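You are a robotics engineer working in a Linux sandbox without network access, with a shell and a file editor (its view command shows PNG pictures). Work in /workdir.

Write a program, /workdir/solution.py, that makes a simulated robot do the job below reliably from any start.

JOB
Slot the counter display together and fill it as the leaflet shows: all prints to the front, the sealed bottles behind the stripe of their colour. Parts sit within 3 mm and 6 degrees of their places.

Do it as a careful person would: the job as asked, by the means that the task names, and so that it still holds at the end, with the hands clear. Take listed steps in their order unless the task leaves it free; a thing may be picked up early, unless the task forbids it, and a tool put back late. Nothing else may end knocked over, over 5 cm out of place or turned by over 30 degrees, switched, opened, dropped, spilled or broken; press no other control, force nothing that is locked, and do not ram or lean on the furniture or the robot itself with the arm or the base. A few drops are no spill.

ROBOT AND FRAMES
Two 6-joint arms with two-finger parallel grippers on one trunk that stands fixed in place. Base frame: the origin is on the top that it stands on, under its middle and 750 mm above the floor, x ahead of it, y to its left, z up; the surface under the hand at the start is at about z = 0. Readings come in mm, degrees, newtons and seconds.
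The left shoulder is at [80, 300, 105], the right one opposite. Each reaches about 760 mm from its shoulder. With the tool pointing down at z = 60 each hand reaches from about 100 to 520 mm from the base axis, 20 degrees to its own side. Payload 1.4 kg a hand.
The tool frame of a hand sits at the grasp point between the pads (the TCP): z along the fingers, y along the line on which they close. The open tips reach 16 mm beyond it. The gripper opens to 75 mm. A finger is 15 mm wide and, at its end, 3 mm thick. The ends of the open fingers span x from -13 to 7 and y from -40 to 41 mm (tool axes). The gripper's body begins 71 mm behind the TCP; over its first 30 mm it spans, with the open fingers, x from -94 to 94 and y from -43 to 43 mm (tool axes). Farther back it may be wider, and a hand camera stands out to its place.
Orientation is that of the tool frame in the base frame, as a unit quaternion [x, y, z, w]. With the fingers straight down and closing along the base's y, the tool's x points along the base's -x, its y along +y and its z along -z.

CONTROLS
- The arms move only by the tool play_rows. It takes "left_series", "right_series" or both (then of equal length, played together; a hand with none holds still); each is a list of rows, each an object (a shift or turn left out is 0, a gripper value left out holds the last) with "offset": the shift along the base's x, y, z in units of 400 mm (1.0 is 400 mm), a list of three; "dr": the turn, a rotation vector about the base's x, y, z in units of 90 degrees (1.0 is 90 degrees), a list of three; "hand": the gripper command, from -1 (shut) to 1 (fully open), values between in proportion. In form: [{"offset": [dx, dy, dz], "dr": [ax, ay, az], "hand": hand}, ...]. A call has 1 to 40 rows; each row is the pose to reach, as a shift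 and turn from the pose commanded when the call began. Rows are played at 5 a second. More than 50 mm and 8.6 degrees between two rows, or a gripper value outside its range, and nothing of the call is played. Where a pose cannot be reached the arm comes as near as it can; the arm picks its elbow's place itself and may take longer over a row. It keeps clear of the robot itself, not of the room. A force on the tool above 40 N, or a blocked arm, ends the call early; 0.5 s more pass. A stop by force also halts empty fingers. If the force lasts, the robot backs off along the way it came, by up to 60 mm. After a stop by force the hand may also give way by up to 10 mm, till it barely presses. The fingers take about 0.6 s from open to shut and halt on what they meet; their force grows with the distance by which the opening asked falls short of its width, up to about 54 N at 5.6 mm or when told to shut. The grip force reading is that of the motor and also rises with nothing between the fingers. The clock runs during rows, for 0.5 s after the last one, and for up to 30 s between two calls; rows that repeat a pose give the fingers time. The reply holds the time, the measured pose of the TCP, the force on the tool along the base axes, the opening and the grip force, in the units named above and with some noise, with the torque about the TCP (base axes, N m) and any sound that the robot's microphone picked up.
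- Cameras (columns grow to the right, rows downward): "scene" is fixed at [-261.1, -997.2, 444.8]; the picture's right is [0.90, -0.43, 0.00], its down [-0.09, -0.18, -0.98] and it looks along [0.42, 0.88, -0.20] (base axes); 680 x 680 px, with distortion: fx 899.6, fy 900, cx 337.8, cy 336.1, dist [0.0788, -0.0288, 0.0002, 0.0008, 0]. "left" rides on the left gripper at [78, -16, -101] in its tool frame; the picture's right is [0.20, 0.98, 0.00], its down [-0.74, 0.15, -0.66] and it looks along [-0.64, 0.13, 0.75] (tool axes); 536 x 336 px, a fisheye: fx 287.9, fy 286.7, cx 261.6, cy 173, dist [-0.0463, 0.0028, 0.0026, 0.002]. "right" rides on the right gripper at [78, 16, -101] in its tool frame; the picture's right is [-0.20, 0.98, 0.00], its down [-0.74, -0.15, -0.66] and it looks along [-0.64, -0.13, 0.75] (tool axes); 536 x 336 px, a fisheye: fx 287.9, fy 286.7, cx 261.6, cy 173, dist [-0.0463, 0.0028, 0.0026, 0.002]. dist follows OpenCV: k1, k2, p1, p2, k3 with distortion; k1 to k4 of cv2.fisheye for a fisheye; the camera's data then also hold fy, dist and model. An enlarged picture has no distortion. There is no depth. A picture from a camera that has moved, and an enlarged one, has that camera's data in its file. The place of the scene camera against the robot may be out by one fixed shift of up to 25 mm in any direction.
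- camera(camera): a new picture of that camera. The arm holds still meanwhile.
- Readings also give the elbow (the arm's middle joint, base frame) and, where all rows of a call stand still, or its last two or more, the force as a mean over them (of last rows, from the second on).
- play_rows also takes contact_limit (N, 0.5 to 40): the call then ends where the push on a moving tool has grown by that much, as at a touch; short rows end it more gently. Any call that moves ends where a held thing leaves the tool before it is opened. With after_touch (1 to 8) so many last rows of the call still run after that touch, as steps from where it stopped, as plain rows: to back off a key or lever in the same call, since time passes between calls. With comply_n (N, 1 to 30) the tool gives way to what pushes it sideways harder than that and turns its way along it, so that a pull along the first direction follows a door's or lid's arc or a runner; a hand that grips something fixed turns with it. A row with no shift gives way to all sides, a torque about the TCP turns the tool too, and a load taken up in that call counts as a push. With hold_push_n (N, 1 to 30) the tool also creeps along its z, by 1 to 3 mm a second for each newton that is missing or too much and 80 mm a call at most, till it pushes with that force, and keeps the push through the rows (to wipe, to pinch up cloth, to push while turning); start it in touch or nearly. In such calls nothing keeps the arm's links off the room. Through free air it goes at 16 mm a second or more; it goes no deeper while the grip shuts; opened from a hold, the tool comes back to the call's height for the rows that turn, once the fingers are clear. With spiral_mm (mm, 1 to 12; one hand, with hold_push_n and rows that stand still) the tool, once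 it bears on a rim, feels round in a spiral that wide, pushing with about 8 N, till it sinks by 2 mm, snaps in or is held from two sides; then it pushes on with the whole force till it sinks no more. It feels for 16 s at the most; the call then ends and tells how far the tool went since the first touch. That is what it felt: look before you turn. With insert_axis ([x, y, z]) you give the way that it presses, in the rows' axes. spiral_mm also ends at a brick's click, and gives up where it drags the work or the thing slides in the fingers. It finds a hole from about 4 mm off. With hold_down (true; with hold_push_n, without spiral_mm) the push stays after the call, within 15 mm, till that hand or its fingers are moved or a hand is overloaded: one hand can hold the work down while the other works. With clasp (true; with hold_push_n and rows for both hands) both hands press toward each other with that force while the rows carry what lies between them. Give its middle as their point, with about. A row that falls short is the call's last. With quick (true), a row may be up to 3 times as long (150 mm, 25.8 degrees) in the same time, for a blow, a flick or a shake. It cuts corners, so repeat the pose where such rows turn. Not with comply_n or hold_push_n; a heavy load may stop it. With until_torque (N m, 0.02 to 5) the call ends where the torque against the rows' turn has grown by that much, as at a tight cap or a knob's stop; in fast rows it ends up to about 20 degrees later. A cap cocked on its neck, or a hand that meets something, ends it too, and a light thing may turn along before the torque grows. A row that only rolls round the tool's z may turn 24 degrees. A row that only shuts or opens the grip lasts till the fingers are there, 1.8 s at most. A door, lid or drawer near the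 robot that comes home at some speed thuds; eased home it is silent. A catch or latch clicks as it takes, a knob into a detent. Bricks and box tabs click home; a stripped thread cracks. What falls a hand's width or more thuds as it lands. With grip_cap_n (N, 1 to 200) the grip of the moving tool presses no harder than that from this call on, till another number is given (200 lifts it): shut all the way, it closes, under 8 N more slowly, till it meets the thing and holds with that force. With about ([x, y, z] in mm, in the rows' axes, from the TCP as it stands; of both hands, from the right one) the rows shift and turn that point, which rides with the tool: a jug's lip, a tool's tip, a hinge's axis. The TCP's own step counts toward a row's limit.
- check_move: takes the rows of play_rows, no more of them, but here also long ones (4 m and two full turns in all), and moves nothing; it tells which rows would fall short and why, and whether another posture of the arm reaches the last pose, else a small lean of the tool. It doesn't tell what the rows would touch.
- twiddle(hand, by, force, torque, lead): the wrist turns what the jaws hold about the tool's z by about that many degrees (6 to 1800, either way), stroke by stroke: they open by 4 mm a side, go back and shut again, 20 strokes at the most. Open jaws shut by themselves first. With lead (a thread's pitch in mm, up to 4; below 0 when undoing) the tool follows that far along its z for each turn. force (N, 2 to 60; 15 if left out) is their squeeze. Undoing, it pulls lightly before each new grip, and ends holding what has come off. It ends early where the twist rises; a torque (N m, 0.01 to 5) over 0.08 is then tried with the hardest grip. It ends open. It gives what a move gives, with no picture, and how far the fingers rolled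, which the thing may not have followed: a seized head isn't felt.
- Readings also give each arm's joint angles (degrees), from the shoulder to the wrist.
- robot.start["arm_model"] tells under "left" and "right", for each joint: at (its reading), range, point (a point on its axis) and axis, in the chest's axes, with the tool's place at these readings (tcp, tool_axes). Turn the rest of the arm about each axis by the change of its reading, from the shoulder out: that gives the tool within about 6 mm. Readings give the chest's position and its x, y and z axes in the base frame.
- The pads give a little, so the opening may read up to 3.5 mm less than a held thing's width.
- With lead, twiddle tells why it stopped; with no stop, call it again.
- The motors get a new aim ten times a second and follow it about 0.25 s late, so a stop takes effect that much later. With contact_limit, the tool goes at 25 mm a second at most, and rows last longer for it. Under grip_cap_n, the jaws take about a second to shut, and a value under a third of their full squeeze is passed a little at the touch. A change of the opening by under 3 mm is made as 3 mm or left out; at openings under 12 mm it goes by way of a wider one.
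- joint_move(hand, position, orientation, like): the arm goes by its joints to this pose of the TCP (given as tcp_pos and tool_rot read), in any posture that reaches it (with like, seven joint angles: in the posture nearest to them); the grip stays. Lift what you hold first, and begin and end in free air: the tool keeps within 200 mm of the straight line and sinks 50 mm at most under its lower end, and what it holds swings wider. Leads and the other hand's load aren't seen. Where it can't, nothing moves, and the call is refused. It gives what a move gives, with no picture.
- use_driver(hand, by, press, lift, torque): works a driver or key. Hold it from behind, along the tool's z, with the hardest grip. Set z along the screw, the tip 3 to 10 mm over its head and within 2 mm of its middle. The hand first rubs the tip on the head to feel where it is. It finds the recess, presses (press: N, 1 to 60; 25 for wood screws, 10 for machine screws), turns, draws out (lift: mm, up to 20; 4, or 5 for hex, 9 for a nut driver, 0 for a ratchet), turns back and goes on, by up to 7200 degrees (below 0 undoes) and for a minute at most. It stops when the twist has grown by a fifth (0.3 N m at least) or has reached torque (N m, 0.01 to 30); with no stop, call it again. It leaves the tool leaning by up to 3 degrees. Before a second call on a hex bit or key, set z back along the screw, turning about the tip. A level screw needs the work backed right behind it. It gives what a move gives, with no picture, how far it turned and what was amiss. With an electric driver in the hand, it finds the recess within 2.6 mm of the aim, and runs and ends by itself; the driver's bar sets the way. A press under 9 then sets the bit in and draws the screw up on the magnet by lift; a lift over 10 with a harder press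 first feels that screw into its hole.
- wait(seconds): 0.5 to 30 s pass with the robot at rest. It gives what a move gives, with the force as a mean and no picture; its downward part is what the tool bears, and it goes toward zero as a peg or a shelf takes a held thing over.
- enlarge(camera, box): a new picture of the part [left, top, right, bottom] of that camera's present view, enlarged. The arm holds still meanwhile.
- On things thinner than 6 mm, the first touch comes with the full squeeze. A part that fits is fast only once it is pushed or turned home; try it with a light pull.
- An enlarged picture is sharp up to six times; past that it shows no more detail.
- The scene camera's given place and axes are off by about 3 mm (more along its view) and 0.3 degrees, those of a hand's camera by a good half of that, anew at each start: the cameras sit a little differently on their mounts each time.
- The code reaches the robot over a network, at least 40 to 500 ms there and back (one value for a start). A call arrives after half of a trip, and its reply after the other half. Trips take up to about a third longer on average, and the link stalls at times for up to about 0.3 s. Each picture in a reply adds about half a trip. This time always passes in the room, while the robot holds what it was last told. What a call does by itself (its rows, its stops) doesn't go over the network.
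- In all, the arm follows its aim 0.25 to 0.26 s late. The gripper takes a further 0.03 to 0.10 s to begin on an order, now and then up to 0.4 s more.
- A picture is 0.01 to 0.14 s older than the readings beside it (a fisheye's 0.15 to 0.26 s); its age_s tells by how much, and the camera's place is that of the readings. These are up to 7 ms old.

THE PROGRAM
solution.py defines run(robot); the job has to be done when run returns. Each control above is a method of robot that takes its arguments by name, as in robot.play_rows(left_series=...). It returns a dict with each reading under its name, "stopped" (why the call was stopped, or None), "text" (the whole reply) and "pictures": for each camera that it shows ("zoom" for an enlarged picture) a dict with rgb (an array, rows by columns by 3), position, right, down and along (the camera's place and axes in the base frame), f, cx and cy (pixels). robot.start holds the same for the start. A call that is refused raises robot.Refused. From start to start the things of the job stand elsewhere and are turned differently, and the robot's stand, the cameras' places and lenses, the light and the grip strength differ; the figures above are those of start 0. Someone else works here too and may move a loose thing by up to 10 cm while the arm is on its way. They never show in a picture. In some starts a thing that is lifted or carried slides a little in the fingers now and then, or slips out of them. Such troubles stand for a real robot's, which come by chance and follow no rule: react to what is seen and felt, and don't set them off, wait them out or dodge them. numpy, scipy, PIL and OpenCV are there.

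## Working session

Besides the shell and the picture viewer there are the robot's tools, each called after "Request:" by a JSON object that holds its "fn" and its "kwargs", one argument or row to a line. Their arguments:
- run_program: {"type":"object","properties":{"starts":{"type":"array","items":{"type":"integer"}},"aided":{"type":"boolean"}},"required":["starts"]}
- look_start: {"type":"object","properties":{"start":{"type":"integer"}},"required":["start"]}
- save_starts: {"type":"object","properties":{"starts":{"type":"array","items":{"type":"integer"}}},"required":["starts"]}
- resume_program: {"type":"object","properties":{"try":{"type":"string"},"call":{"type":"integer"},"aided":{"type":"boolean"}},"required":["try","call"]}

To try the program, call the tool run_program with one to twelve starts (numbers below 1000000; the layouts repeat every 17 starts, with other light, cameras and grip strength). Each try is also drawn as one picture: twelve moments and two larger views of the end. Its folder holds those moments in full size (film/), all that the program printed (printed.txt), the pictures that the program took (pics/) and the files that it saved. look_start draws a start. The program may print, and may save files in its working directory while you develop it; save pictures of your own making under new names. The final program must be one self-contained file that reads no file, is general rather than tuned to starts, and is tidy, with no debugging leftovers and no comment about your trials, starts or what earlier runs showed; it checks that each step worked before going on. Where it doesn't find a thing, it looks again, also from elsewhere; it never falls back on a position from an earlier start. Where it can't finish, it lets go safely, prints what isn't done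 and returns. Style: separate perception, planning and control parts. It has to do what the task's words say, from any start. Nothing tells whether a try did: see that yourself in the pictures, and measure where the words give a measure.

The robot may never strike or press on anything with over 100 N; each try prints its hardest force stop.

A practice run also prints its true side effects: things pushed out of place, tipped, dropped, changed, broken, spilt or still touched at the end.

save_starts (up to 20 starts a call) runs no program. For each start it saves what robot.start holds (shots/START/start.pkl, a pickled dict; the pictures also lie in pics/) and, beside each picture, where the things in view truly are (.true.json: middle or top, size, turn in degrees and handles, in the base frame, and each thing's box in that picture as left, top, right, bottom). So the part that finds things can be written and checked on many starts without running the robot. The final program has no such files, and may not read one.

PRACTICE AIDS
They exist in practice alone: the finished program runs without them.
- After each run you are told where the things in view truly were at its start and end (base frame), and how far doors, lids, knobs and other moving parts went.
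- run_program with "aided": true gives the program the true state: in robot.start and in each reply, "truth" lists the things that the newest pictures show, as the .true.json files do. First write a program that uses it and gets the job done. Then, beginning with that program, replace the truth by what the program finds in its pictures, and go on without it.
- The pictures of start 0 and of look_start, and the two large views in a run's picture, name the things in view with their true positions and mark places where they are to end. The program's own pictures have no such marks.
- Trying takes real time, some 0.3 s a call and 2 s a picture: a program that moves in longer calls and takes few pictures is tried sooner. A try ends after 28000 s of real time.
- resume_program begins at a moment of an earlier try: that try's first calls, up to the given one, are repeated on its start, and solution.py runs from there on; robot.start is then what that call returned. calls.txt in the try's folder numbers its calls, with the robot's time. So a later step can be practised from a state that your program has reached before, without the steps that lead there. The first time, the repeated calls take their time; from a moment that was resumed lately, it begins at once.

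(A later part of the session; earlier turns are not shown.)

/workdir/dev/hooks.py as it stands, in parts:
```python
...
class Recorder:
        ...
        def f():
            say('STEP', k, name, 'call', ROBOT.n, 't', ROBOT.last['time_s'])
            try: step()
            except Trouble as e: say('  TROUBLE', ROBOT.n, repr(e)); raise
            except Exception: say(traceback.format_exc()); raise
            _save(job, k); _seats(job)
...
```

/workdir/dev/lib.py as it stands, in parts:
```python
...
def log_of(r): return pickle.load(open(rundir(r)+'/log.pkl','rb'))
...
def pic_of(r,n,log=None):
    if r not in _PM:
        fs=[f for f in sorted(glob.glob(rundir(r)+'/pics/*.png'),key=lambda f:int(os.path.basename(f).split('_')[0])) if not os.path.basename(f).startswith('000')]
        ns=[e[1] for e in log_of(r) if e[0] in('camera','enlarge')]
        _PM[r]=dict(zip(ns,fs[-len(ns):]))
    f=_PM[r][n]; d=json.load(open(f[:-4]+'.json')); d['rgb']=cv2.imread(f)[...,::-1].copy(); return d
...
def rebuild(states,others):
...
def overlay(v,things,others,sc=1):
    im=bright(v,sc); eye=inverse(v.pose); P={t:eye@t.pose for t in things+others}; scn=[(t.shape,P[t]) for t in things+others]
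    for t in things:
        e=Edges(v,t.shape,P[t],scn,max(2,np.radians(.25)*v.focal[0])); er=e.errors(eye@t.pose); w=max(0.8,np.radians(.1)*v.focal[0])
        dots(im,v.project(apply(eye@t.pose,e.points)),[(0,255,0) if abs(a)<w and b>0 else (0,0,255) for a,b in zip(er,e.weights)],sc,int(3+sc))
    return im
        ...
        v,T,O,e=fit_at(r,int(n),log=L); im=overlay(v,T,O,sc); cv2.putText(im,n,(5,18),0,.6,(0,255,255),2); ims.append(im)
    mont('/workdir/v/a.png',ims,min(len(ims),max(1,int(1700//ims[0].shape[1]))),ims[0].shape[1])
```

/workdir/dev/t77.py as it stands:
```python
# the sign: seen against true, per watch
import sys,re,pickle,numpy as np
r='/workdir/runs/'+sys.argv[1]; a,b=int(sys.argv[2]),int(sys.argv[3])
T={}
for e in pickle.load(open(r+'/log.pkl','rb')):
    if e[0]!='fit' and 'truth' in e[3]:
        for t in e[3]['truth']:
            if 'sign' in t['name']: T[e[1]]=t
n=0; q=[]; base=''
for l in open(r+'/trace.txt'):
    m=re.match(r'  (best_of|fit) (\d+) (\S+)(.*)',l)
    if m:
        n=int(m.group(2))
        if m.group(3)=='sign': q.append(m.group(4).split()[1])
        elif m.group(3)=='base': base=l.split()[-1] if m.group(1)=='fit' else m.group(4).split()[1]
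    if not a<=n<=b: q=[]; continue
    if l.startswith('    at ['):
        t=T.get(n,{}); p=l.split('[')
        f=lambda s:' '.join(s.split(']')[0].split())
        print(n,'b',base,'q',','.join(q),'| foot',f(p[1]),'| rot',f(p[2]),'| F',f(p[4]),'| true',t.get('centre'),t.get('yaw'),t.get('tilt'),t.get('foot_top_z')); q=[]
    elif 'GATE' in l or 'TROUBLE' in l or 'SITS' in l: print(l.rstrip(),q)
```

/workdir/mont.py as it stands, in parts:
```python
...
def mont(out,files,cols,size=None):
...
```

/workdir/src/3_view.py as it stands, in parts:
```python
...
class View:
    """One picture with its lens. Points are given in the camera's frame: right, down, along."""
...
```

```bash
cd /workdir; sed -n '/STEP 14/,$p' runs/032_start93/trace.txt | head -24 | cut -c1-170; for s in 84 88; do python3 dev/t77.py 032_start$s 420 475 | sed 's/\.0,/,/g; s/\.0\]/]/g' | head -9; done; cat > dev/t78.py <<'E'
from lib import *
# overlay of the frame and the sign, as last fitted
r=sys.argv[1]; L=log_of(r); ims=[]
for n in map(int,sys.argv[2:]):
    es=[e for e in L if e[0]=='fit' and e[1]==n]
    v=View(pic_of(r,n)); v.pose=es[0][2]['camera']; im=None
    eb=[e for e in es if e[2]['after'][0]['name']=='base']; esg=[e for e in es if e[2]['after'][0]['name']=='sign']
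    T=[];O=None
    if eb: e=max(eb,key=lambda e:e[3]); T,O=rebuild(e[2]['after'],e[2]['others'])
    if esg:
        e=max(esg,key=lambda e:e[3]); S,O2=rebuild(e[2]['after'],e[2]['others']); T=T+S; O=[o for o in (O or O2) if o.name!='sign']
    im=overlay(v,T,O,800/v.width); cv2.putText(im,str(n),(5,18),0,.6,(0,255,255),2); ims.append(im)
mont('/workdir/v/a.png',ims,2,800)
E
cd dev; OMP_NUM_THREADS=1 python3 t78.py 032_start93 419 421 422 429
```

```text
STEP 14 fit the sign call 415 t 899.6
  move 416 l [253. 377. 199.] miss [-1.   0.8 -1.1  0.3  0.4  0.1] dq [-0.1  0.1  0.   0.1  0.4 -0.1] sag [ 0.1 -0.3  0.1 -0.2  0.3  0. ]
  fit 417 base [292.8 243.4  -2.2   0.3  -0.2  -0.1] 7 0.60
  move 418 r [358. 201. 235.] miss [-3.4 -1.6 -9.2 -1.6  0.7 -0.2] dq [ 0.4 -0.1  0.9  1.   0.9 -0.1] sag [ 0.1 -0.  -0.1  0.4  0.2 -0.1]
  move 419 r [361. 202. 243.] miss [-0.6 -0.5 -1.2 -0.6  0.2 -0.1] dq [ 0.1  0.2 -0.5  0.9  0.2 -0.1] sag [-0.1  0.1 -0.6 -0.1 -0.2  0. ]
  best_of 420 sign 6 0.52 play 8 [ 8.  -4.5  5.6 -0.6 -0.2  1.1]
  move 421 l [432. 313. 155.] miss [ 1.1 -0.1  5.1  0.1 -0.5 -0.3] dq [ 0.1 -0.1 -1.   0.6  0.1 -0.2] sag [ 0.1 -0.3  0.1 -0.2  0.3  0. ]
  fit 422 base [292.9 243.7  -1.6   0.4   0.4  -0.2] 7 0.36
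  best_of 422 base 5 0.36 play 4 [-0.1 -0.  -0.1  0.   0.  -0. ]
  best_of 422 sign 1 0.28 play 1.5 [ 0.5  0.6  0.2  0.1 -0.2  0. ]
  best_of 422 sign 1 0.31 play 6 [ 3.7 -0.  -1.   0.1 -1.6  0.1]
    at [ 5.4 17.9 77.2  5.4 20.2 79.2] rot [-0.7 -0.9  1. ] hand [ 36.4  -0.6 154.6 103.6  -2.3 147. ] F [-4.4 -4.6 -2.4]
  move 423 r [354. 205. 216.] miss [ 1.2 -0.6 -9.8 -1.4  0.8 -0.1] dq [-0.1  0.9 -0.5  1.3  0.  -0.3] sag [-0.1  0.1 -0.6 -0.1 -0.2  0. ]
  move 424 r [354. 205. 226.] miss [ 0.8 -0.3 -0.5  0.1  0.  -0.2] dq [-0.1 -0.1  0.3 -0.3  0.1  0.1] sag [-0.1 -0.4 -0.3 -0.6 -0.3  0.2]
  fit 425 base [293.1 243.4  -2.    0.5   0.5  -0.2] 7 0.37
  best_of 425 base 5 0.37 play 4 [-0. -0. -0. -0.  0. -0.]
  best_of 425 sign 1 0.33 play 1.5 [ 0.4 -0.3 -1.   0.4 -0.5  0.3]
  best_of 425 sign 1 0.25 play 6 [-5.4  0.4  0.6  0.1  1.2  0.4]
    at [ 0.4 14.5 60.2  0.4 14.6 60.9] rot [ 0.4 -0.3  0. ] hand [ 36.8  -0.1 155.7 103.9  -2.2 146.3] F [4.5 5.  1.2]
  move 426 r [349. 218. 231.] miss [ 1.7 -0.2  5.9  0.6 -0.6 -0.3] dq [-0.1 -0.3 -0.4 -0.1  0.3 -0. ] sag [-0.1 -0.4 -0.3 -0.6 -0.3  0.2]
  move 427 r [350. 219. 227.] miss [ 2.9  0.7  1.9  0.3 -0.5 -0.3] dq [-0.1  0.2 -0.4 -0.3  0.2 -0.2] sag [-0.  -0.2 -0.1 -0.5 -0.4  0.2]
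  move 428 r [349. 219. 227.] miss [ 1.9  0.3  1.9  0.2 -0.7 -0. ] dq [-0.1  0.1 -0.4 -0.   0.2 -0.3] sag [ 0.  -0.3  0.2 -0.3 -0.5  0.3]
  fit 429 base [293.2 243.3  -1.9   0.5   0.4  -0.2] 7 0.30
  best_of 429 base 5 0.31 play 4 [ 0.  0.  0.  0. -0.  0.]
430 b 0.55 q  | foot -1.5 -2.8 107.2 -2.6 -2.9 116.2 | rot -0.6 -13.4 -0.3 | F -0.2 0.9 1.3 | true [478, -114, 132] -92.0 2 [39, 226]
432 b 0.72 q  | foot -3.2 1.5 75.9 -3.3 1.4 77.9 | rot -0.5 -3. -0.1 | F -1.6 -0.7 -1.6 | true [478, -114, 132] -92.0 2 [39, 226]
435 b 0.74 q  | foot 0.2 -0.3 75.1 0.2 -0.1 76.7 | rot -0.3 -2.4 0.2 | F -2.4 -0.7 -4.5 | true [478, -114, 132] -92.0 2 [39, 226]
437 b 0.72 q  | foot 1.4 0.7 63. 1.4 0.9 63.1 | rot 0. -0.2 0.2 | F -0.6 0.9 1.8 | true [478, -114, 132] -92.0 2 [39, 226]
  GATE lb 72 calls 7 []
440 b 0.72 q  | foot 0.4 0.3 45.5 0.4 0.3 45.7 | rot 0.1 -0.2 0. | F 1.9 -0.7 1. | true [478, -114, 132] -92.0 2 [39, 226]
442 b 0.67 q  | foot -0.3 0.7 31.7 -0.3 0.8 31.8 | rot 0.1 -0.1 0. | F 2.8 -1. 1.7 | true [478, -114, 132] -92.0 2 [39, 226]
  GATE lb 42 calls 5 []
444 b 0.69 q  | foot -0.2 0.3 1. -0.2 0.9 1.6 | rot 0.1 -0.8 0.8 | F 1.4 -0.2 5.6 | true [478, -114, 132] -92.0 2 [39, 226]
421 b 0.70 q  | foot -0.2 -0.5 0.8 -0.2 -0.2 1.4 | rot -0. -1. 0.5 | F 2.1 -1.4 6.8 | true [470, -113, 127] -91.0 1 [34, 221]
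  SITS lb True []
433 b 0.50 q 0.73,0.28,0.42 | foot -8.3 16.4 64.7 -8.3 17.3 62.8 | rot -1.5 0.9 0.4 | F 0.6 0. -1.6 | true [357, 243, 168] -89.0 2 [74, 262]
437 b 0.46 q 0.36,0.38 | foot -1.2 13.1 61.9 -1.2 14.2 61.6 | rot -0.1 0.1 0.5 | F 0.5 1.6 -0.9 | true [351, 237, 165] -90.0 3 [70, 261]
440 b 0.48 q 0.34,0.68 | foot 14. 4.6 45. 12.1 4.5 67. | rot -0.9 -9.8 -0.1 | F -3.5 -5.9 -4.6 | true [344, 243, 161] -90.0 9 [60, 263]
444 b 0.49 q 0.68,0.69 | foot 3.1 6.1 52.4 2.5 5.6 65. | rot -0.7 -5.6 -0.3 | F 5.4 4.6 2.7 | true [345, 246, 165] -90.0 5 [67, 262]
447 b 0.50 q 0.64,0.65 | foot 2.8 4. 51. 2.2 4.6 64.2 | rot -1. -5.9 0.2 | F -4.5 -4.7 -3.5 | true [344, 248, 164] -90.0 5 [67, 262]
451 b 0.49 q 0.63,0.63 | foot 1.3 0.7 43.7 0.6 0.8 56.4 | rot -0.9 -5.7 -0. | F 3.3 4.5 0.6 | true [341, 249, 157] -90.0 5 [59, 254]
455 b 0.50 q 0.63,0.63 | foot 2.8 0.4 44.5 2.1 0.8 57.9 | rot -1. -6. 0.1 | F 1.5 0.7 1.5 | true [341, 248, 158] -90.0 5 [60, 256]Traceback (most recent call last):
  File "/workdir/dev/t78.py", line 6, in <module>
    v=View(pic_of(r,n)); v.pose=es[0][2]['camera']; im=None
           ~~~~~~^^^^^
  File "/workdir/dev/lib.py", line 16, in pic_of
    f=_PM[r][n]; d=json.load(open(f[:-4]+'.json')); d['rgb']=cv2.imread(f)[...,::-1].copy(); return d
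      ~~~~~~^^^
KeyError: 419
```

```bash
cd /workdir/dev; OMP_NUM_THREADS=1 python3 t78.py 032_start93 417 420 422 429; cd ..; python3 dev/t77.py 032_start88 455 620 | sed 's/\.0,/,/g; s/\.0\]/]/g' | head -40
```

```text
455 b 0.50 q 0.63,0.63 | foot 2.8 0.4 44.5 2.1 0.8 57.9 | rot -1. -6. 0.1 | F 1.5 0.7 1.5 | true [341, 248, 158] -90.0 5 [60, 256]
457 b 0.47 q 0.61,0.62 | foot 1.5 -0.9 33.5 0.9 -0.5 45.8 | rot -0.8 -5.5 0.1 | F 6.1 7. 4.6 | true [339, 248, 146] -90.0 5 [49, 244]
  GATE sign 44 calls 10 []
461 b 0.48 q 0.62,0.62 | foot 2.2 -1. 29.3 1.4 -0.7 43.6 | rot -1.4 -6.4 0.1 | F 3.7 4. 1.3 | true [340, 249, 143] -90.0 6 [45, 242]
465 b 0.48 q 0.62,0.62 | foot 2.4 -1.2 29.2 1.6 -0.9 43.5 | rot -1.3 -6.4 0.1 | F 3.4 3.6 1.3 | true [340, 249, 144] -90.0 6 [45, 242]
468 b 0.47 q 0.62,0.62 | foot 2.3 -1.3 29.5 1.5 -0.9 43.7 | rot -1.2 -6.3 0.1 | F 2.1 1.3 -0.4 | true [340, 249, 144] -90.0 6 [46, 242]
472 b 0.48 q 0.60,0.60 | foot 1.3 -0.9 34.1 0.6 -0.6 47.8 | rot -1.1 -6.1 0.1 | F -4. -4.9 -4.1 | true [340, 250, 148] -90.0 5 [50, 246]
476 b 0.49 q 0.68,0.68 | foot -2.6 3.1 35.4 -3.2 3.4 47.4 | rot -0.4 -5.3 0.1 | F -0.8 -1.4 -1.7 | true [343, 253, 149] -90.0 4 [52, 246]
478 b 0.42 q 0.64,0.64 | foot -4.1 4.1 36.4 -4.1 4.1 35.1 | rot 1.1 0.6 0. | F 3.3 4.6 0.9 | true [341, 244, 143] -90.0 2 [49, 237]
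482 b 0.49 q 0.68,0.68 | foot -2.3 2.8 35.1 -2.9 2.9 47.1 | rot -0.4 -5.3 0. | F 4.2 6.1 6.4 | true [343, 253, 149] -90.0 4 [52, 246]
485 b 0.47 q 0.69,0.69 | foot -3.5 3.1 35.5 -4. 3.4 47. | rot -0.4 -5.1 0.1 | F -3.5 -3.6 -2.1 | true [343, 253, 149] -90.0 4 [52, 246]
489 b 0.47 q 0.63,0.63 | foot -1.4 1.4 35.6 -2. 1.6 48.1 | rot -0.6 -5.5 0. | F 0.8 1.6 1.1 | true [341, 252, 149] -90.0 5 [52, 247]
493 b 0.49 q 0.65,0.66 | foot -3. 1.9 35.7 -3.6 2.1 47.6 | rot -0.6 -5.3 0.1 | F 0.9 -0.2 0.7 | true [342, 253, 149] -90.0 4 [52, 246]
497 b 0.48 q 0.65,0.65 | foot -1.9 1.7 35.9 -2.5 2. 48.3 | rot -0.5 -5.5 0.1 | F 1.2 1.4 2.4 | true [341, 252, 149] -90.0 5 [52, 247]
499 b 0.46 q 0.60,0.60 | foot -2.8 1.6 35.9 -2.8 1.8 34.8 | rot 1. 0.5 0.1 | F 3.3 5.2 3. | true [339, 242, 143] -90.0 2 [49, 237]
503 b 0.49 q 0.64,0.64 | foot -1.5 0.9 35.4 -2.1 1.4 47.7 | rot -0.7 -5.5 0.2 | F -1.7 -0.6 2.2 | true [341, 252, 149] -90.0 5 [52, 247]
507 b 0.48 q 0.64,0.64 | foot -1.9 1. 35.4 -2.5 1.6 47.5 | rot -0.8 -5.4 0.2 | F 0.7 -0.1 2.4 | true [341, 252, 149] -90.0 5 [52, 247]
511 b 0.49 q 0.65,0.65 | foot -2.2 1. 35.6 -2.8 1.6 47.7 | rot -0.7 -5.4 0.2 | F -0.8 -0.6 0.9 | true [341, 252, 149] -90.0 4 [52, 246]
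515 b 0.50 q 0.67,0.66 | foot -2.8 1.3 35.8 -3.4 1.9 47.7 | rot -0.6 -5.3 0.3 | F -3.1 -3.3 -0.2 | true [341, 252, 149] -90.0 4 [52, 246]
519 b 0.47 q 0.65,0.66 | foot -2.7 1.8 35.3 -3.3 2.5 47.3 | rot -0.6 -5.4 0.3 | F -3.2 -3.9 0.4 | true [342, 253, 149] -90.0 4 [52, 246]
521 b 0.44 q 0.67,0.67 | foot -7.2 3.3 36.3 -7.3 4.3 33.6 | rot 1.4 1.2 0.5 | F 2.4 4.6 1.7 | true [340, 246, 142] -90.0 3 [47, 237]
524 b 0.49 q 0.68,0.68 | foot -2.8 3.4 35.1 -3.3 3.4 46.6 | rot -0.5 -5.1 0. | F -3.9 -5.3 -0.5 | true [343, 253, 149] -90.0 4 [52, 246]
528 b 0.49 q 0.67,0.66 | foot -1. 2.5 34.6 -1.6 2.2 46.9 | rot -0.7 -5.5 -0.2 | F -3.7 -5.9 -1.6 | true [342, 251, 149] -91.0 5 [52, 246]
532 b 0.48 q 0.65,0.65 | foot -1.2 2.4 34.8 -1.8 2.2 47.1 | rot -0.5 -5.5 -0.1 | F -8.1 -8.9 -4.1 | true [342, 252, 149] -90.0 5 [52, 247]
536 b 0.47 q 0.66,0.65 | foot -2.3 2.4 35. -2.8 2.2 47. | rot -0.6 -5.3 -0.1 | F 3. 4.1 4.5 | true [342, 252, 149] -90.0 4 [52, 246]
540 b 0.48 q 0.64,0.64 | foot -1.5 1.9 34.6 -2. 2. 46.9 | rot -0.5 -5.4 0. | F -1.8 -1.3 0.8 | true [342, 252, 149] -90.0 4 [52, 246]
542 b 0.45 q 0.64,0.63 | foot -5. 2.7 36.5 -5. 3.4 34. | rot 1.5 1.1 0.3 | F 5.3 6.5 4.6 | true [339, 244, 142] -90.0 3 [47, 237]
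546 b 0.49 q 0.69,0.69 | foot -4.1 2.1 34.7 -4.6 2.5 45.8 | rot -0.3 -4.9 0.2 | F 3.7 6. 4.1 | true [342, 254, 149] -90.0 4 [52, 246]
550 b 0.48 q 0.63,0.64 | foot -1.4 0.7 35.7 -1.9 1. 47.9 | rot -0.7 -5.4 0.1 | F 4.1 4.7 4.2 | true [341, 251, 149] -90.0 5 [52, 247]
554 b 0.48 q 0.65,0.65 | foot -1.8 0.8 35.3 -2.4 1.3 47.5 | rot -0.7 -5.4 0.2 | F -2.5 -3.7 -0.5 | true [341, 252, 149] -90.0 4 [52, 246]
558 b 0.48 q 0.66,0.66 | foot -2. 1. 35.3 -2.5 1.4 47.5 | rot -0.7 -5.4 0.1 | F 1.1 1.3 2.7 | true [341, 252, 149] -90.0 4 [52, 246]
561 b 0.47 q 0.66,0.66 | foot -2.2 1.2 35.6 -2.8 1.5 47.6 | rot -0.7 -5.4 0.1 | F 0.3 0.6 1.4 | true [341, 252, 149] -90.0 4 [52, 246]
563 b 0.46 q 0.45,0.51 | foot -6.5 1.5 36.2 -6.5 3.5 33.8 | rot 1. 1.1 0.9 | F 2.9 4.5 3.2 | true [340, 242, 142] -90.0 3 [47, 237]
566 b 0.49 q 0.63,0.64 | foot -2.2 2.5 36.3 -2.7 1.9 46.9 | rot -0.9 -4.7 -0.3 | F -2.2 -0.6 0.1 | true [342, 250, 148] -90.0 4 [52, 245]
570 b 0.48 q 0.67,0.66 | foot -2.1 2.5 35.7 -2.6 2.6 47.2 | rot -0.6 -5.1 0. | F -1.9 -4.4 -0.5 | true [342, 251, 149] -90.0 4 [52, 246]
574 b 0.47 q 0.65,0.65 | foot -2. 2.4 35.3 -2.6 2.5 47.4 | rot -0.4 -5.4 0. | F 3.8 5.4 4.1 | true [342, 252, 149] -90.0 4 [52, 246]
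578 b 0.48 q 0.65,0.65 | foot -1. 2. 35.2 -1.6 2. 47.7 | rot -0.4 -5.6 -0. | F -0.9 -1.3 0.5 | true [341, 251, 149] -90.0 5 [52, 247]
581 b 0.48 q 0.65,0.65 | foot -1. 2.1 35.2 -1.6 2.1 47.7 | rot -0.5 -5.5 -0. | F -1.9 -1.2 0.3 | true [341, 251, 149] -90.0 5 [52, 247]
583 b 0.44 q 0.62,0.62 | foot -2.8 2.9 36.3 -2.9 3.4 34.6 | rot 1.3 0.8 0.2 | F 2.9 5.2 3.4 | true [340, 242, 142] -90.0 3 [48, 237]
  TROUBLE 585 Trouble('it does not enter its slot') []
```

View /workdir/v/a.png

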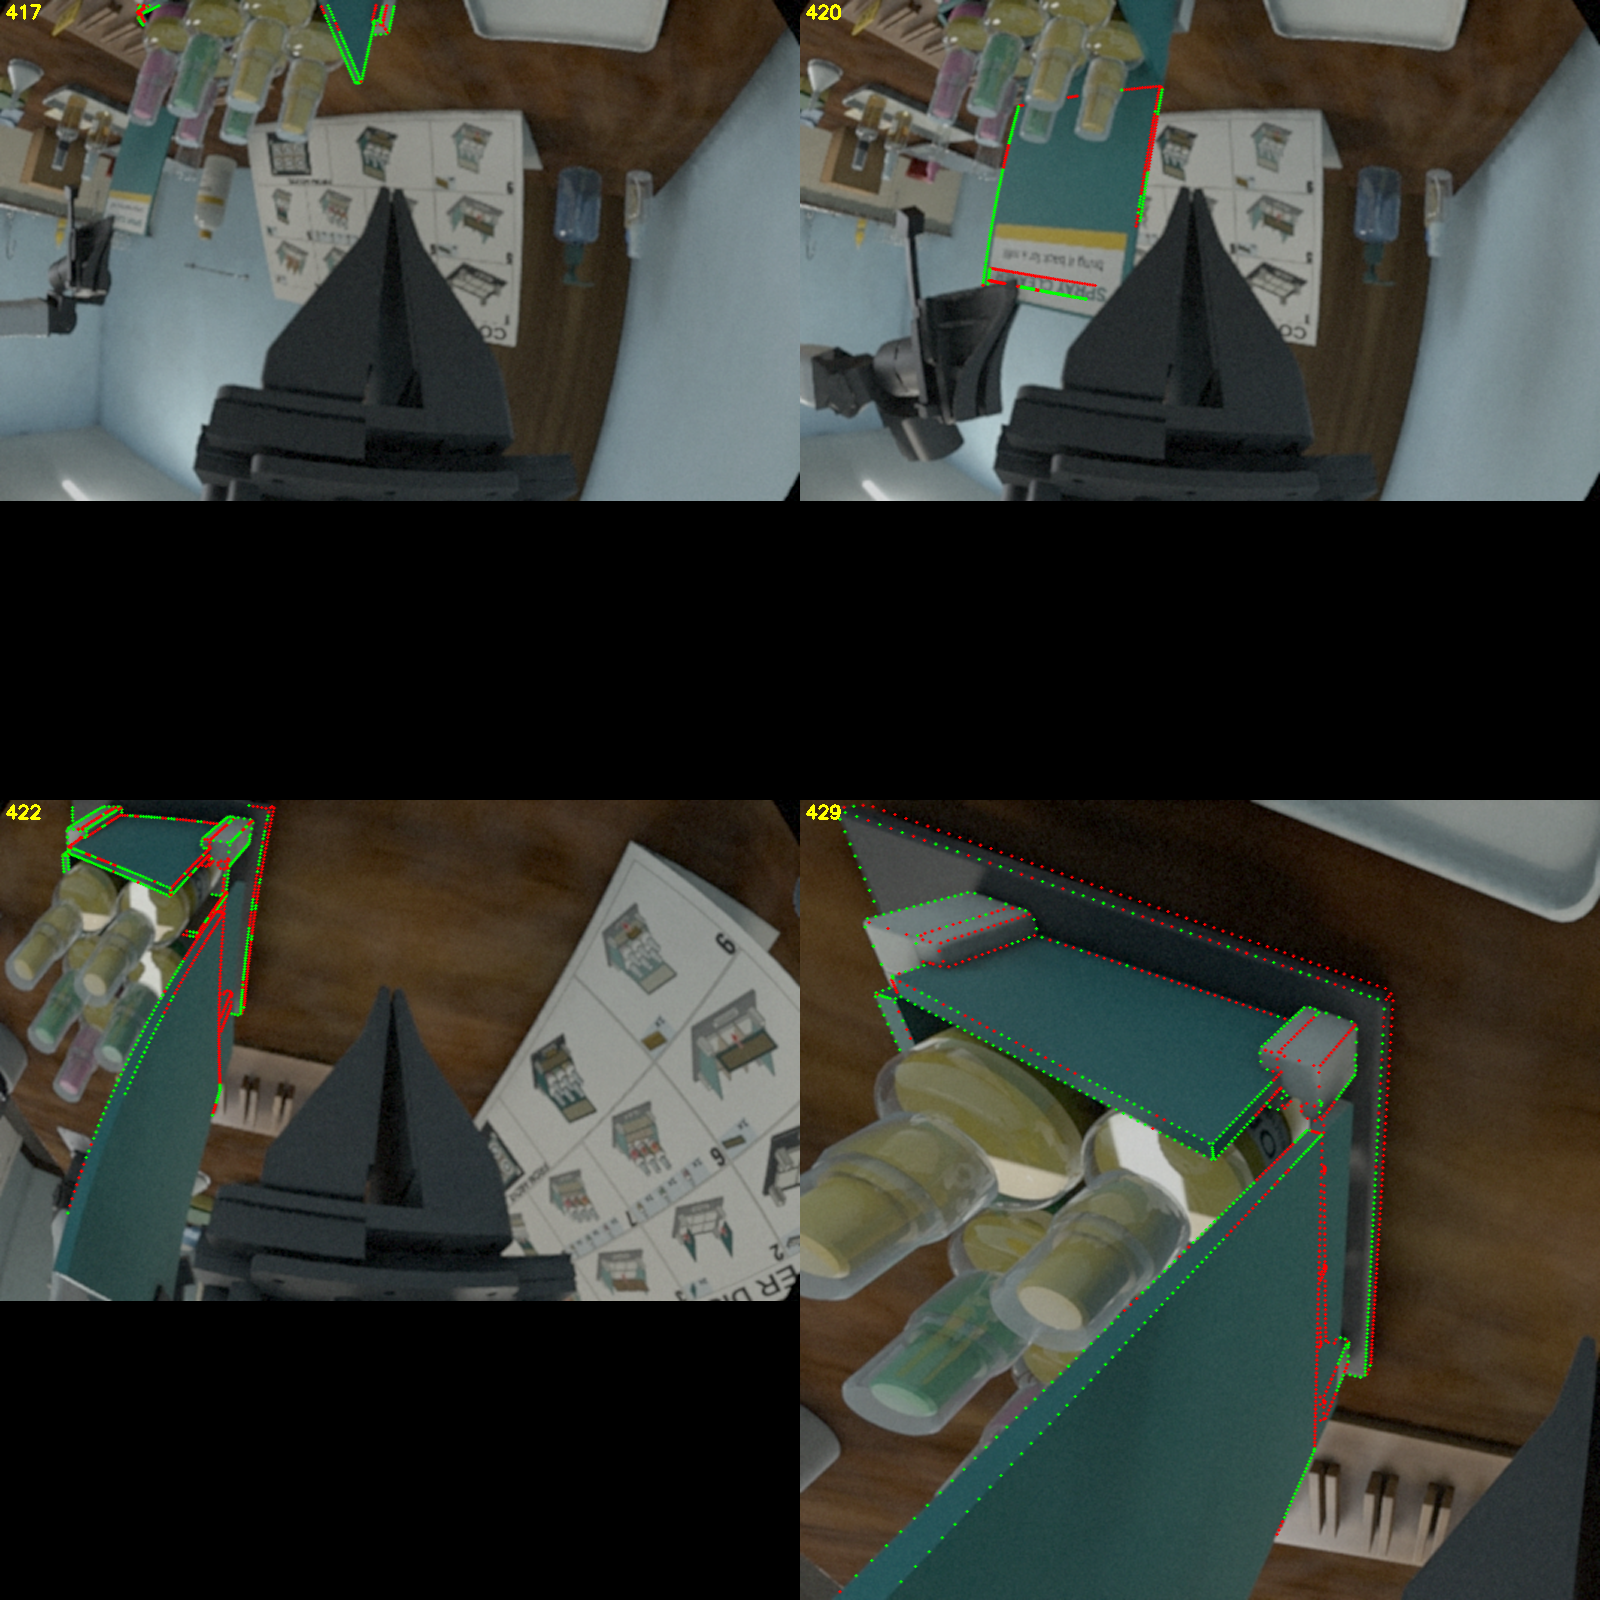

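```bash
cd /workdir; cat > dev/t79.py <<'E'
# the sign's true height against the right tool's, over the run
import sys,pickle,glob,numpy as np
for d in sorted(sum((glob.glob('/workdir/runs/%s_start*'%p) for p in sys.argv[1:]),[])):
    try: L=pickle.load(open(d+'/log.pkl','rb'))
    except Exception: continue
    out=[]; last=None; k=0
    for name,n,kw,rep in L:
        if name=='fit' or 'truth' not in rep or 'right_tcp_pos' not in rep: continue
        if rep['right_grasp_force']<15 or rep['right_opening']>6 or rep['right_opening']<1: continue
        for t in rep['truth']:
            if 'sign' in t['name']:
                dz=rep['right_tcp_pos'][2]-t['centre'][2]
                if last is None: first=dz
                if last is None or abs(dz-last)>2.9: out.append('%d:%+.0f(t%d,y%d)'%(n,dz-first,t['tilt'],t['centre'][1])); last=dz
                if t['centre'][1]>200: k+=1
        if k>3: break
    print(d.split('/')[-1],' '.join(out[1:8]))
E
python3 dev/t79.py 028 029 030 032
```

```text
028_start46 33:-6(t2,y-114) 446:+9(t3,y239)
028_start47 33:+7(t2,y-114) 429:-0(t2,y237)
028_start48 470:+4(t2,y239)
028_start49 466:+6(t2,y236)
028_start50 33:+5(t2,y-114)
028_start51 426:+3(t2,y238)
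028_start52 32:-5(t2,y-115) 578:+0(t1,y40)
028_start53 264:+3(t1,y-64)
028_start54 486:+4(t1,y239)
028_start56 544:+4(t5,y32) 549:-1(t1,y44) 550:+3(t2,y37) 554:-0(t1,y46) 556:+4(t3,y38) 559:-0(t1,y45) 560:+4(t3,y37)
028_start57 33:+6(t2,y-114) 433:+2(t3,y234)
028_start59 33:-7(t2,y-114) 557:+0(t1,y38)
029_start60 501:+7(t3,y239)
029_start61 33:-8(t1,y-111) 495:+13(t1,y237)
029_start62 33:-5(t2,y-112) 535:+8(t2,y240)
029_start63 33:-5(t2,y-115) 479:+10(t3,y236)
029_start64 33:+5(t1,y-113) 527:-1(t1,y239)
029_start65 441:+5(t2,y240)
029_start66 460:+10(t5,y231)
029_start67 33:+4(t2,y-114) 288:+1(t0,y39)
029_start68 464:+4(t2,y240)
029_start69 33:-5(t1,y-114) 511:+9(t2,y238)
029_start70 42:+3(t2,y-64)
029_start71 336:+3(t3,y-119) 483:+6(t4,y237)
030_start67 32:+4(t2,y-114)
030_start72 32:+5(t2,y-62) 449:-1(t1,y287)
030_start73 33:-5(t3,y-118) 302:+1(t2,y38)
030_start74 33:+5(t2,y-115) 434:+2(t3,y230)
030_start75 31:+3(t3,y-115)
030_start76 33:-5(t3,y-117) 419:+11(t2,y241)
030_start77 470:+6(t2,y239)
030_start78 31:-7(t2,y-114) 447:+14(t2,y239)
030_start79 31:-5(t2,y-117) 466:+9(t2,y241)
030_start80 33:-6(t1,y-114) 442:+9(t2,y239)
030_start81 32:+6(t2,y-115)
030_start82 431:+5(t2,y237)
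032_start73 32:-4(t2,y-117) 443:+8(t1,y243)
032_start83 436:+7(t3,y241)
032_start84 32:+3(t2,y-112)
032_start85 482:+4(t1,y240)
032_start86 33:-5(t2,y-116) 497:+2(t2,y37)
032_start87 
032_start88 428:+5(t3,y240)
032_start89 32:+5(t2,y-65) 456:+0(t2,y287)
032_start90 32:-5(t2,y-115) 471:+14(t6,y236)
032_start91 31:+6(t2,y-115) 464:+1(t1,y234)
032_start92 41:+3(t2,y-118)
032_start93 30:+14(t1,y34) 31:+9(t3,y-112) 418:+32(t3,y235)
```

```bash
cd /workdir; sed -n '/STEP 1 /,/STEP 2 /p' runs/032_start93/trace.txt | tail -14 | cut -c1-190; python3 dev/ev.py 032_start93 20 420 sign; python3 dev/ev.py 032_start76 20 420 sign 2>/dev/null; python3 dev/ev.py 030_start76 20 420 sign;  python3 - <<'E'
import pickle
for r,ns in(('032_start93',(29,30,31,200,415,418,419)),('030_start76',(31,32,33,200,416,419,420))):
  for e in pickle.load(open('runs/%s/log.pkl'%r,'rb')):
    if e[0]!='fit' and e[1] in ns and 'right_tcp_pos' in e[3]: print(r,e[1],e[3]['right_tcp_pos'],e[3]['right_opening'],e[3]['right_grasp_force'],e[3]['right_contact_force'])
E
```

```text
  move 21 r [415. -80. 171.] miss [ 3.5 -0.1  1.5  0.  -0.6  0.1] dq [-0.2  0.3 -0.7 -0.   0.1 -0.3] sag [ 0.   0.1 -0.3  0.2 -0.1 -0.3]
  best_of 22 rack 1 0.63 play 4 [-3.1 -0.2 -4.7 -0.1  0.5  0.2]
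  best_of 22 base 1 0.71 play 4 [ 1.  -0.6 -4.1 -0.8  0.   0.1]
  calibrated [-0.7  1.   0.4  1.7 -0.4  1.3  0.  -0.1  0.3 -0.2  0.9  1.6  3.5  0.  -0.  -0.  -3.3 -1.7 -2.5] [291.9 241.   -0.8   0.4  -0.   -0.2] [352.4  40.3   0.    0.    0.   -0.3]
  move 23 r [471. -61. 167.] miss [-0.  -0.4 -0.8 -0.3 -0.  -0. ] dq [ 0.   0.  -0.   0.3  0.3 -0.3] sag [ 0.1 -0.1  0.1  0.2 -0.1 -0.1]
  fit 24 rack [352.1  39.4  -4.5  -0.1   0.3  -0.7] 9 0.64
  move 25 r [469. -14. 163.] miss [-1.8  0.5  0.5  0.4 -0.1  0.4] dq [ 0.  -0.2  0.3 -0.2 -0.6 -0.1] sag [ 0.1 -0.1  0.1  0.2 -0.1 -0.1]
  move 26 r [470. -14. 162.] miss [-0.8 -0.1 -0.9 -0.  -0.1  0. ] dq [ 0.1 -0.1  0.3 -0.1  0.1 -0.2] sag [ 0.1 -0.  -0.1  0.4  0.2 -0.1]
  fit 27 rack [351.6  39.9  -4.3  -0.1   0.1  -0.8] 9 0.65
  move 28 r [469.  -2. 163.] miss [-0.6 -0.  -0.6 -0.  -0.   0.3] dq [ 0.   0.1 -0.1  0.5 -0.2 -0.6] sag [ 0.1 -0.  -0.1  0.4  0.2 -0.1]
  grip 29 r 3.4 [-2.2 -1.4 -0.9]
  move 30 r [470.  -3. 186.] miss [ 0.5 -1.3 -5.6 -0.8  0.1 -0.4] dq [ 0.   0.2  0.4  0.3  0.8 -0.5] sag [ 0.1 -0.  -0.1  0.4  0.2 -0.1]
  move 31 r [ 469. -157.  185.] miss [-1.9 -3.6 -5.6 -1.3  0.7 -0.4] dq [-0.2 -0.4  1.1 -0.3  1.3  0.4] sag [ 0.1 -0.  -0.1  0.4  0.2 -0.1]
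STEP 2 fit the left side board call 31 t 105.0
29 play open 9.5 | tsb7 471,40,101 y-90 t0
30 play open 9.5 | tsb7 471,34,109 y-91 t1
31 play open 9.5 | tsb7 471,-112,109 y-91 t3
40 play open 3.1 | tsb7 472,-112,109 y-91 t3
41 play open 3.1 | tsb7 472,-113,109 y-91 t3
45 play open 3.1 | tsb7 472,-113,109 y-92 t3
47 play open 3.1 | tsb7 472,-113,110 y-92 t3
56 play open 15.0 | tsb7 473,-113,110 y-92 t3
99 play open 2.0 | tsb7 474,-113,110 y-92 t3
117 play open 2.0 | tsb7 474,-112,110 y-92 t3
121 play open 24.1 | tsb7 474,-113,110 y-92 t3
122 play open 24.1 | tsb7 474,-112,110 y-92 t3
163 play open 2.0 | tsb7 474,-112,110 y-91 t3
216 enla open None | tsb7 474,-112,109 y-91 t3
217 play open 3.1 | tsb7 474,-112,110 y-91 t3
219 play open 3.1 | tsb7 474,-112,109 y-91 t3
287 play open 18.7 | tsb7 474,-112,110 y-91 t3
289 play open 18.7 | tsb7 474,-112,109 y-91 t3
418 play open 1.4 | tsb7 355,235,144 y-89 t3
419 play open 1.4 | tsb7 358,237,153 y-89 t2
31 play open 10.4 | tsb7 471,40,101 y-90 t0
32 play open 10.4 | tsb7 469,37,120 y-90 t1
33 play open 10.4 | tsb7 468,-117,121 y-91 t3
35 play open 24.5 | tsb7 468,-117,122 y-91 t3
43 play open 3.2 | tsb7 469,-117,122 y-91 t3
60 play open 24.1 | tsb7 469,-117,122 y-91 t2
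62 play open 24.1 | tsb7 470,-117,122 y-91 t2
134 play open 2.2 | tsb7 471,-117,122 y-91 t2
419 play open 1.4 | tsb7 360,241,163 y-89 t2
420 play open 1.4 | tsb7 361,243,168 y-89 t2
032_start93 29 [469.0, 6.0, 174.2] 3.4 51.3 [-2.2, -1.4, -0.9]
032_start93 30 [469.3, 3.1, 196.3] 3.4 51.1 [0.2, 0.2, -3.2]
032_start93 31 [469.6, -152.7, 191.6] 3.4 51.2 [-5.2, 2.0, -3.3]
032_start93 200 [472.7, -152.0, 192.4] 3.4 51.5 [0.0, -0.6, -0.9]
032_start93 418 [352.0, 207.0, 249.3] 3.4 51.1 [-4.2, -6.9, -3.5]
032_start93 419 [357.3, 206.4, 257.4] 3.4 50.8 [-3.7, -4.7, -3.0]
030_start76 31 [470.7, 3.3, 175.1] 3.2 51.6 [0.8, -0.3, 1.1]
030_start76 32 [468.9, 1.2, 196.5] 3.2 50.9 [-2.8, 0.2, -2.7]
030_start76 33 [468.0, -154.5, 189.9] 3.2 50.6 [-5.9, 2.3, -2.7]
030_start76 419 [356.4, 208.7, 248.4] 3.2 51.5 [-8.4, -9.4, -5.8]
030_start76 420 [358.1, 209.3, 254.1] 3.2 51.1 [0.8, 0.5, -1.5]
```

```bash
cd /workdir; python3 dev/t77.py 032_start84 450 655 | sed 's/\.0,/,/g; s/\.0\]/]/g; s/ b 0\... q/ /' | awk 'NR<=17 || /GATE|TROUB|SITS/ || $1>595'; for f in runs/02[5689]*/trace.txt runs/03[02]*/trace.txt; do grep -h "GATE sign" $f | awk '{printf "%s ", $NF}'; echo -n "| "; done
```

```text
455  0.72,0.35,0.66 | foot 4.9 11.6 60.7 4.8 14.6 65.7 | rot -1.5 -2.2 1.3 | F -6.3 -6. -4.9 | true [355, 240, 171] -89.0 2 [77, 265]
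459  0.72,0.72 | foot -0.4 10.3 59.4 -0.4 11.2 59.4 | rot -0.1 -0. 0.4 | F 3.1 4.9 1.1 | true [350, 241, 166] -90.0 1 [72, 259]
463  0.60,0.62 | foot -1.2 13.9 63.7 -1.2 14.5 63. | rot 0.3 0.3 0.2 | F -3.5 -3. -0.7 | true [353, 241, 170] -90.0 2 [76, 264]
465  0.68,0.68 | foot -0.1 5.8 47.6 -0.7 6.1 60. | rot -1.1 -5.5 0.1 | F -4.5 -5.5 -3.7 | true [347, 251, 162] -90.0 5 [65, 260]
469  0.68,0.68 | foot 0.3 7.1 51.5 -0.3 6.8 64.2 | rot -0.8 -5.6 -0.2 | F 3.5 2.9 1.9 | true [347, 250, 165] -90.0 5 [67, 263]
473  0.69,0.69 | foot 3.1 3.7 53.4 2.4 3.6 67. | rot -1. -6. -0.1 | F 2.7 2.8 0.9 | true [344, 248, 167] -90.0 5 [69, 265]
477  0.65,0.65 | foot 3.7 -1.6 41.4 2.9 -1.3 55.3 | rot -1.3 -6.2 0.1 | F 0.9 -1.1 -2.7 | true [339, 247, 154] -90.0 6 [56, 253]
479  0.65,0.65 | foot 3. -0.6 43.8 2.3 -0.4 57.4 | rot -1.1 -6.1 0. | F -5.3 -6.7 -6.5 | true [340, 248, 158] -90.0 5 [60, 256]
481  0.65,0.65 | foot 2.4 -0.8 29.6 1.8 -0.8 42.6 | rot -0.9 -5.8 -0. | F 5.2 5.8 0.6 | true [339, 247, 142] -90.0 5 [44, 240]
  GATE sign 44 calls 8 []
485  0.64,0.65 | foot -1.1 1.6 36.9 -1.7 1.6 49.2 | rot -0.8 -5.5 -0.1 | F -0.5 -1.5 2.1 | true [342, 251, 149] -90.0 5 [52, 247]
488  0.65,0.64 | foot -1.1 1.7 36.9 -1.7 1.6 49.2 | rot -0.8 -5.5 -0.1 | F -2. -4.4 -0.1 | true [342, 251, 149] -90.0 5 [52, 247]
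491  0.64,0.64 | foot -1.3 1.8 37.3 -1.9 2.4 49.7 | rot -0.4 -5.5 0.3 | F 2.7 1.9 3.4 | true [341, 251, 149] -90.0 5 [52, 247]
494  0.65,0.65 | foot -1.4 1.9 37.5 -2. 2.3 49.5 | rot -0.4 -5.3 0.1 | F -0.8 -2.1 0.7 | true [341, 251, 149] -90.0 5 [52, 247]
497  0.63,0.63 | foot -1.2 1.8 37.2 -1.8 2.1 49.3 | rot -0.5 -5.4 0.1 | F -1.5 -3. 0.4 | true [341, 251, 149] -90.0 5 [52, 247]
499  0.62,0.63 | foot -5.1 2.6 40.4 -5.1 2.1 37.8 | rot 1.4 1.1 -0.2 | F 3.7 4.9 1.6 | true [338, 242, 142] -90.0 3 [48, 237]
502  0.70,0.72 | foot -5.5 2.8 37.4 -6. 4.1 48. | rot -0.2 -4.7 0.6 | F -2.1 -1.6 0.3 | true [342, 254, 149] -90.0 4 [52, 246]
  TROUBLE 595 Trouble('it does not enter its slot') []
603  0.76,0.62,0.67 | foot 4.5 23. 55.6 4.5 22.9 57.5 | rot -0.7 -0.9 -0. | F -0.4 -0.5 -2.6 | true [363, 237, 164] -90.0 1 [71, 258]
607  0.57,0.58 | foot 3.1 12.9 57.3 3.1 12.7 60. | rot -0.1 -1.2 -0.1 | F 3.5 4.4 1.5 | true [352, 239, 165] -90.0 1 [71, 258]
609  0.55,0.56 | foot 1.2 14.9 61.4 1.2 14.6 61.6 | rot 0. -0.1 -0.2 | F 3.5 4.3 0.8 | true [354, 239, 167] -90.0 0 [74, 260]
613  0.67,0.67 | foot 0.4 5.5 47.1 -0.3 6.1 60.4 | rot -0.9 -5.9 0.2 | F 5.6 4.7 1.2 | true [347, 251, 160] -90.0 6 [62, 259]
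617  0.64,0.64 | foot 4.5 -0.7 42.2 3.7 -1.1 56.6 | rot -1.2 -6.4 -0.2 | F -3.3 -4. -3.7 | true [340, 247, 155] -90.0 6 [56, 254]
621  0.66,0.66 | foot 4.2 -1. 42. 3.5 -1.1 56. | rot -1.2 -6.3 -0.1 | F -2.2 -2.6 -3.6 | true [340, 247, 154] -90.0 6 [55, 253]
625  0.65,0.65 | foot 3.8 -0.2 41.1 3. -0.4 55.2 | rot -1.2 -6.3 -0.2 | F 5.5 5.8 3.1 | true [340, 247, 153] -90.0 6 [54, 252]
629  0.66,0.67 | foot 0.8 0.4 45. 0.2 0.9 57.6 | rot -0.7 -5.6 0.2 | F 3.2 2.2 1.6 | true [341, 249, 156] -90.0 5 [58, 254]
633  0.68,0.68 | foot 4.2 -1.6 43.1 3.4 -0.7 57.2 | rot -1. -6.3 0.4 | F -4.1 -3.8 -4.3 | true [339, 247, 155] -90.0 6 [56, 254]
635  0.70,0.70 | foot 3.3 -0.1 25.4 2.5 0.5 39.3 | rot -0.9 -6.2 0.2 | F 3.4 3.7 2. | true [340, 247, 137] -90.0 6 [38, 236]
  GATE sign 44 calls 22 []
638  0.66,0.66 | foot 0.5 -0.1 32.8 -0.2 0.5 46.2 | rot -0.9 -6. 0.2 | F 3.3 1.9 0.2 | true [340, 250, 144] -90.0 6 [46, 243]
640  0.70,0.72 | foot -0.9 1.3 30.8 -0.9 -0.1 30.6 | rot 0.5 0.1 -0.6 | F 4.3 5.2 1.7 | true [337, 239, 133] -90.0 1 [40, 226]
  GATE sign 37 calls 5 []
642  0.61,0.65 | foot -2.3 1.2 4.4 -2.3 0.8 2.4 | rot 0.4 0.9 -0.2 | F 2.1 2. 3.7 | true [338, 238, 106] -90.0 1 [12, 200]
644  0.64,0.65 | foot -2.1 1.1 4.8 -2.1 0.8 2.6 | rot 0.4 1. -0.2 | F 0.2 -1.3 5.3 | true [338, 238, 106] -90.0 1 [12, 200]
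646  0.61,0.63 | foot -2. 1. 4.3 -2. 0.7 2.1 | rot 0.4 1. -0.1 | F -0.7 -1.2 5.3 | true [338, 238, 106] -90.0 1 [12, 200]
  SITS sign True ['0.53']
| 6 10 | 14 15 | 14 6 | 22 6 | 10 6 | 12 17 | 30 10 | 17 6 | 8 10 28 | 6 6 | 10 14 | 10 6 | 9 6 | 6 6 | 15 13 | 41 27 | 35 6 | 6 6 | 17 6 | 6 22 | 23 14 | | 20 10 | 14 10 | 19 6 | 13 6 | 14 5 | 6 6 | | 42 6 | 10 6 | | 10 6 | | 26 6 | 16 6 | 22 6 | 10 20 40 6 | 8 6 | 10 42 | 6 6 | | 18 6 | 10 5 | 6 10 | 20 19 | 22 22 | 6 6 | | 14 6 | 12 4 | 6 43 | 6 6 | 14 27 | 15 6 | 13 6 | 6 28 | 6 6 | 20 13 | 13 6 | 8 22 5 | 10 6 | | 16 22 | 10 9 28 64 | 10 6 | 24 51 | 16 14 | 22 10 | 18 37 | 
```

```bash
cd /workdir; python3 dev/t77.py 032_start88 586 870 | sed 's/\.0,/,/g; s/\.0\]/]/g; s/ b 0\... q/ /' | awk '$1<640 || /GATE|TROUB|SITS/ || ($1>765 && $1<800) || $1>840'
```

```text
593  0.77,0.41,0.56 | foot 12.2 16.2 47.9 12. 14.8 55.3 | rot -1.1 -3.3 -0.6 | F -0.6 -0.5 -3.1 | true [357, 237, 165] -91.0 1 [71, 258]
597  0.56,0.53 | foot 5.5 11.2 56.7 5.5 11.7 58.6 | rot -0.7 -0.8 0.2 | F 2.3 3. 0.1 | true [353, 240, 169] -90.0 1 [76, 263]
601  0.56,0.56 | foot 1.1 12.1 59.5 1.1 12.7 59.7 | rot -0.4 -0.1 0.2 | F -0.3 -0.4 -3. | true [353, 243, 172] -91.0 2 [77, 266]
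604  0.61,0.63 | foot 0.3 5.2 49.2 -0.3 5.9 61.9 | rot -1. -5.7 0.2 | F 1.6 1.1 1.2 | true [347, 253, 168] -91.0 4 [71, 265]
608  0.57,0.59 | foot 1.9 1.5 42.6 1.2 1.5 55.7 | rot -0.9 -5.8 -0. | F 2.7 2.8 0.6 | true [343, 252, 161] -91.0 5 [64, 258]
611  0.64,0.64 | foot 2.3 0.6 44.6 1.6 0. 57.9 | rot -1. -6. -0.3 | F -1.5 -2.1 -3.5 | true [342, 251, 162] -91.0 5 [65, 260]
613  0.62,0.63 | foot 1. 1.1 33.1 0.3 0.2 45.9 | rot -0.8 -5.7 -0.4 | F 5.7 4.8 2.7 | true [341, 250, 149] -91.0 5 [52, 247]
  GATE sign 44 calls 9 []
617  0.62,0.61 | foot -0.1 -1. 34.6 -0.8 -0.7 47.9 | rot -1.1 -5.9 0.1 | F 0.7 0. 2.2 | true [340, 251, 150] -90.0 5 [52, 247]
621  0.65,0.65 | foot -2.5 1.1 34.3 -3.1 1.3 46.8 | rot -0.7 -5.6 0.1 | F -0.4 -0.3 -1.5 | true [341, 253, 149] -90.0 4 [52, 246]
624  0.64,0.64 | foot -1.6 0.9 34.8 -2.2 1. 47.5 | rot -0.8 -5.6 0. | F 0.7 2.4 0.4 | true [341, 252, 149] -90.0 5 [52, 247]
628  0.65,0.65 | foot -1.8 0.5 35.3 -2.4 0.7 47.7 | rot -0.8 -5.5 0. | F -3.6 -3.9 -3.2 | true [341, 252, 149] -90.0 4 [52, 246]
632  0.64,0.64 | foot -2.1 0.7 35.1 -2.7 0.7 47.3 | rot -0.9 -5.4 -0.1 | F -1.2 -1.7 0.1 | true [341, 252, 149] -90.0 4 [52, 246]
634  0.59,0.62 | foot -2.6 1.5 36. -2.6 1.6 34.5 | rot 0.7 0.7 0. | F 3.9 5.1 3.3 | true [339, 242, 143] -90.0 2 [48, 237]
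638  0.63,0.64 | foot -0.1 1.9 35.2 -0.7 2. 47.2 | rot -0.9 -5.3 -0. | F -0.7 -4. 1.5 | true [342, 250, 149] -90.0 4 [52, 246]
  TROUBLE 738 Trouble('it does not enter its slot') []
769  0.62,0.62 | foot 2.9 -0.8 46.5 2.2 0.1 59.6 | rot -0.9 -5.9 0.4 | F -1. -1.3 -2.9 | true [339, 247, 160] -90.0 5 [63, 258]
773  0.65,0.65 | foot 2.7 0.4 45.1 2. 0.5 58.4 | rot -0.8 -5.9 -0. | F 1.5 2.4 2. | true [340, 248, 159] -90.0 5 [61, 257]
775  0.63,0.64 | foot 0.8 -0.3 34.5 0.2 0. 46.9 | rot -0.7 -5.5 0.1 | F 4.7 4.3 3.1 | true [340, 249, 148] -90.0 4 [51, 245]
779  0.65,0.65 | foot 1. 0.2 42.6 0.3 1. 56.2 | rot -0.9 -6. 0.3 | F 3.9 6.1 1.1 | true [341, 250, 157] -90.0 5 [59, 255]
783  0.64,0.64 | foot 1.3 0. 46.8 0.7 0.3 59.6 | rot -0.9 -5.7 0.1 | F -4.9 -4.9 -4.5 | true [340, 249, 160] -90.0 5 [63, 257]
787  0.63,0.64 | foot 4.4 -0.6 44.5 3.7 -0.1 58.3 | rot -1. -6.2 0.2 | F -5.6 -5.1 -3.7 | true [340, 247, 159] -90.0 5 [61, 256]
791  0.60,0.60 | foot 3.7 0.4 43.7 3. 0.7 57.2 | rot -1. -6. 0.1 | F -3.8 -2.9 -3.9 | true [341, 247, 158] -90.0 5 [60, 256]
793  0.62,0.62 | foot 0.8 -0.4 34.3 0.3 -0.1 46.1 | rot -1.1 -5.3 0.1 | F 3.7 5.4 2.5 | true [340, 248, 148] -90.0 4 [51, 245]
  GATE sign 44 calls 28 []
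797  0.68,0.68 | foot -0.1 3.2 34.7 -0.7 3.3 47.3 | rot -0.7 -5.6 0. | F 1.9 2.8 0.2 | true [343, 250, 149] -90.0 4 [52, 246]
844  0.67,0.67 | foot -2. 3. 35.1 -2.6 3.2 46.9 | rot -0.6 -5.3 0.1 | F 4.4 3.7 3.7 | true [343, 252, 149] -90.0 4 [52, 246]
848  0.67,0.67 | foot -0.2 3.1 33.7 -0.9 2.9 46.5 | rot -0.6 -5.7 -0.1 | F 0.8 -0.3 3.7 | true [343, 251, 149] -91.0 4 [52, 246]
852  0.68,0.68 | foot -0.6 2.7 33.5 -1.2 2.7 46.3 | rot -0.5 -5.7 -0.1 | F 4.5 3.5 4.8 | true [342, 252, 149] -91.0 5 [52, 246]
855  0.67,0.67 | foot -0.7 2.3 33. -1.3 2.4 45.7 | rot -0.5 -5.7 0. | F -0.6 -1.8 0. | true [342, 252, 149] -91.0 4 [52, 246]
857  0.61,0.61 | foot -4.1 3.1 34.1 -4.2 2.9 32.2 | rot 1. 0.8 -0.1 | F 0.6 1.8 1.5 | true [340, 244, 142] -91.0 3 [47, 237]
  GATE sign 37 calls 64 []
859  0.71,0.68 | foot -1.9 9. -2.5 -1.9 6.7 -3.2 | rot 1.1 0.3 -1.1 | F 0.4 1.5 4.3 | true [345, 243, 107] -91.0 3 [12, 201]
  SITS sign True ['0.11', '0.30']
```

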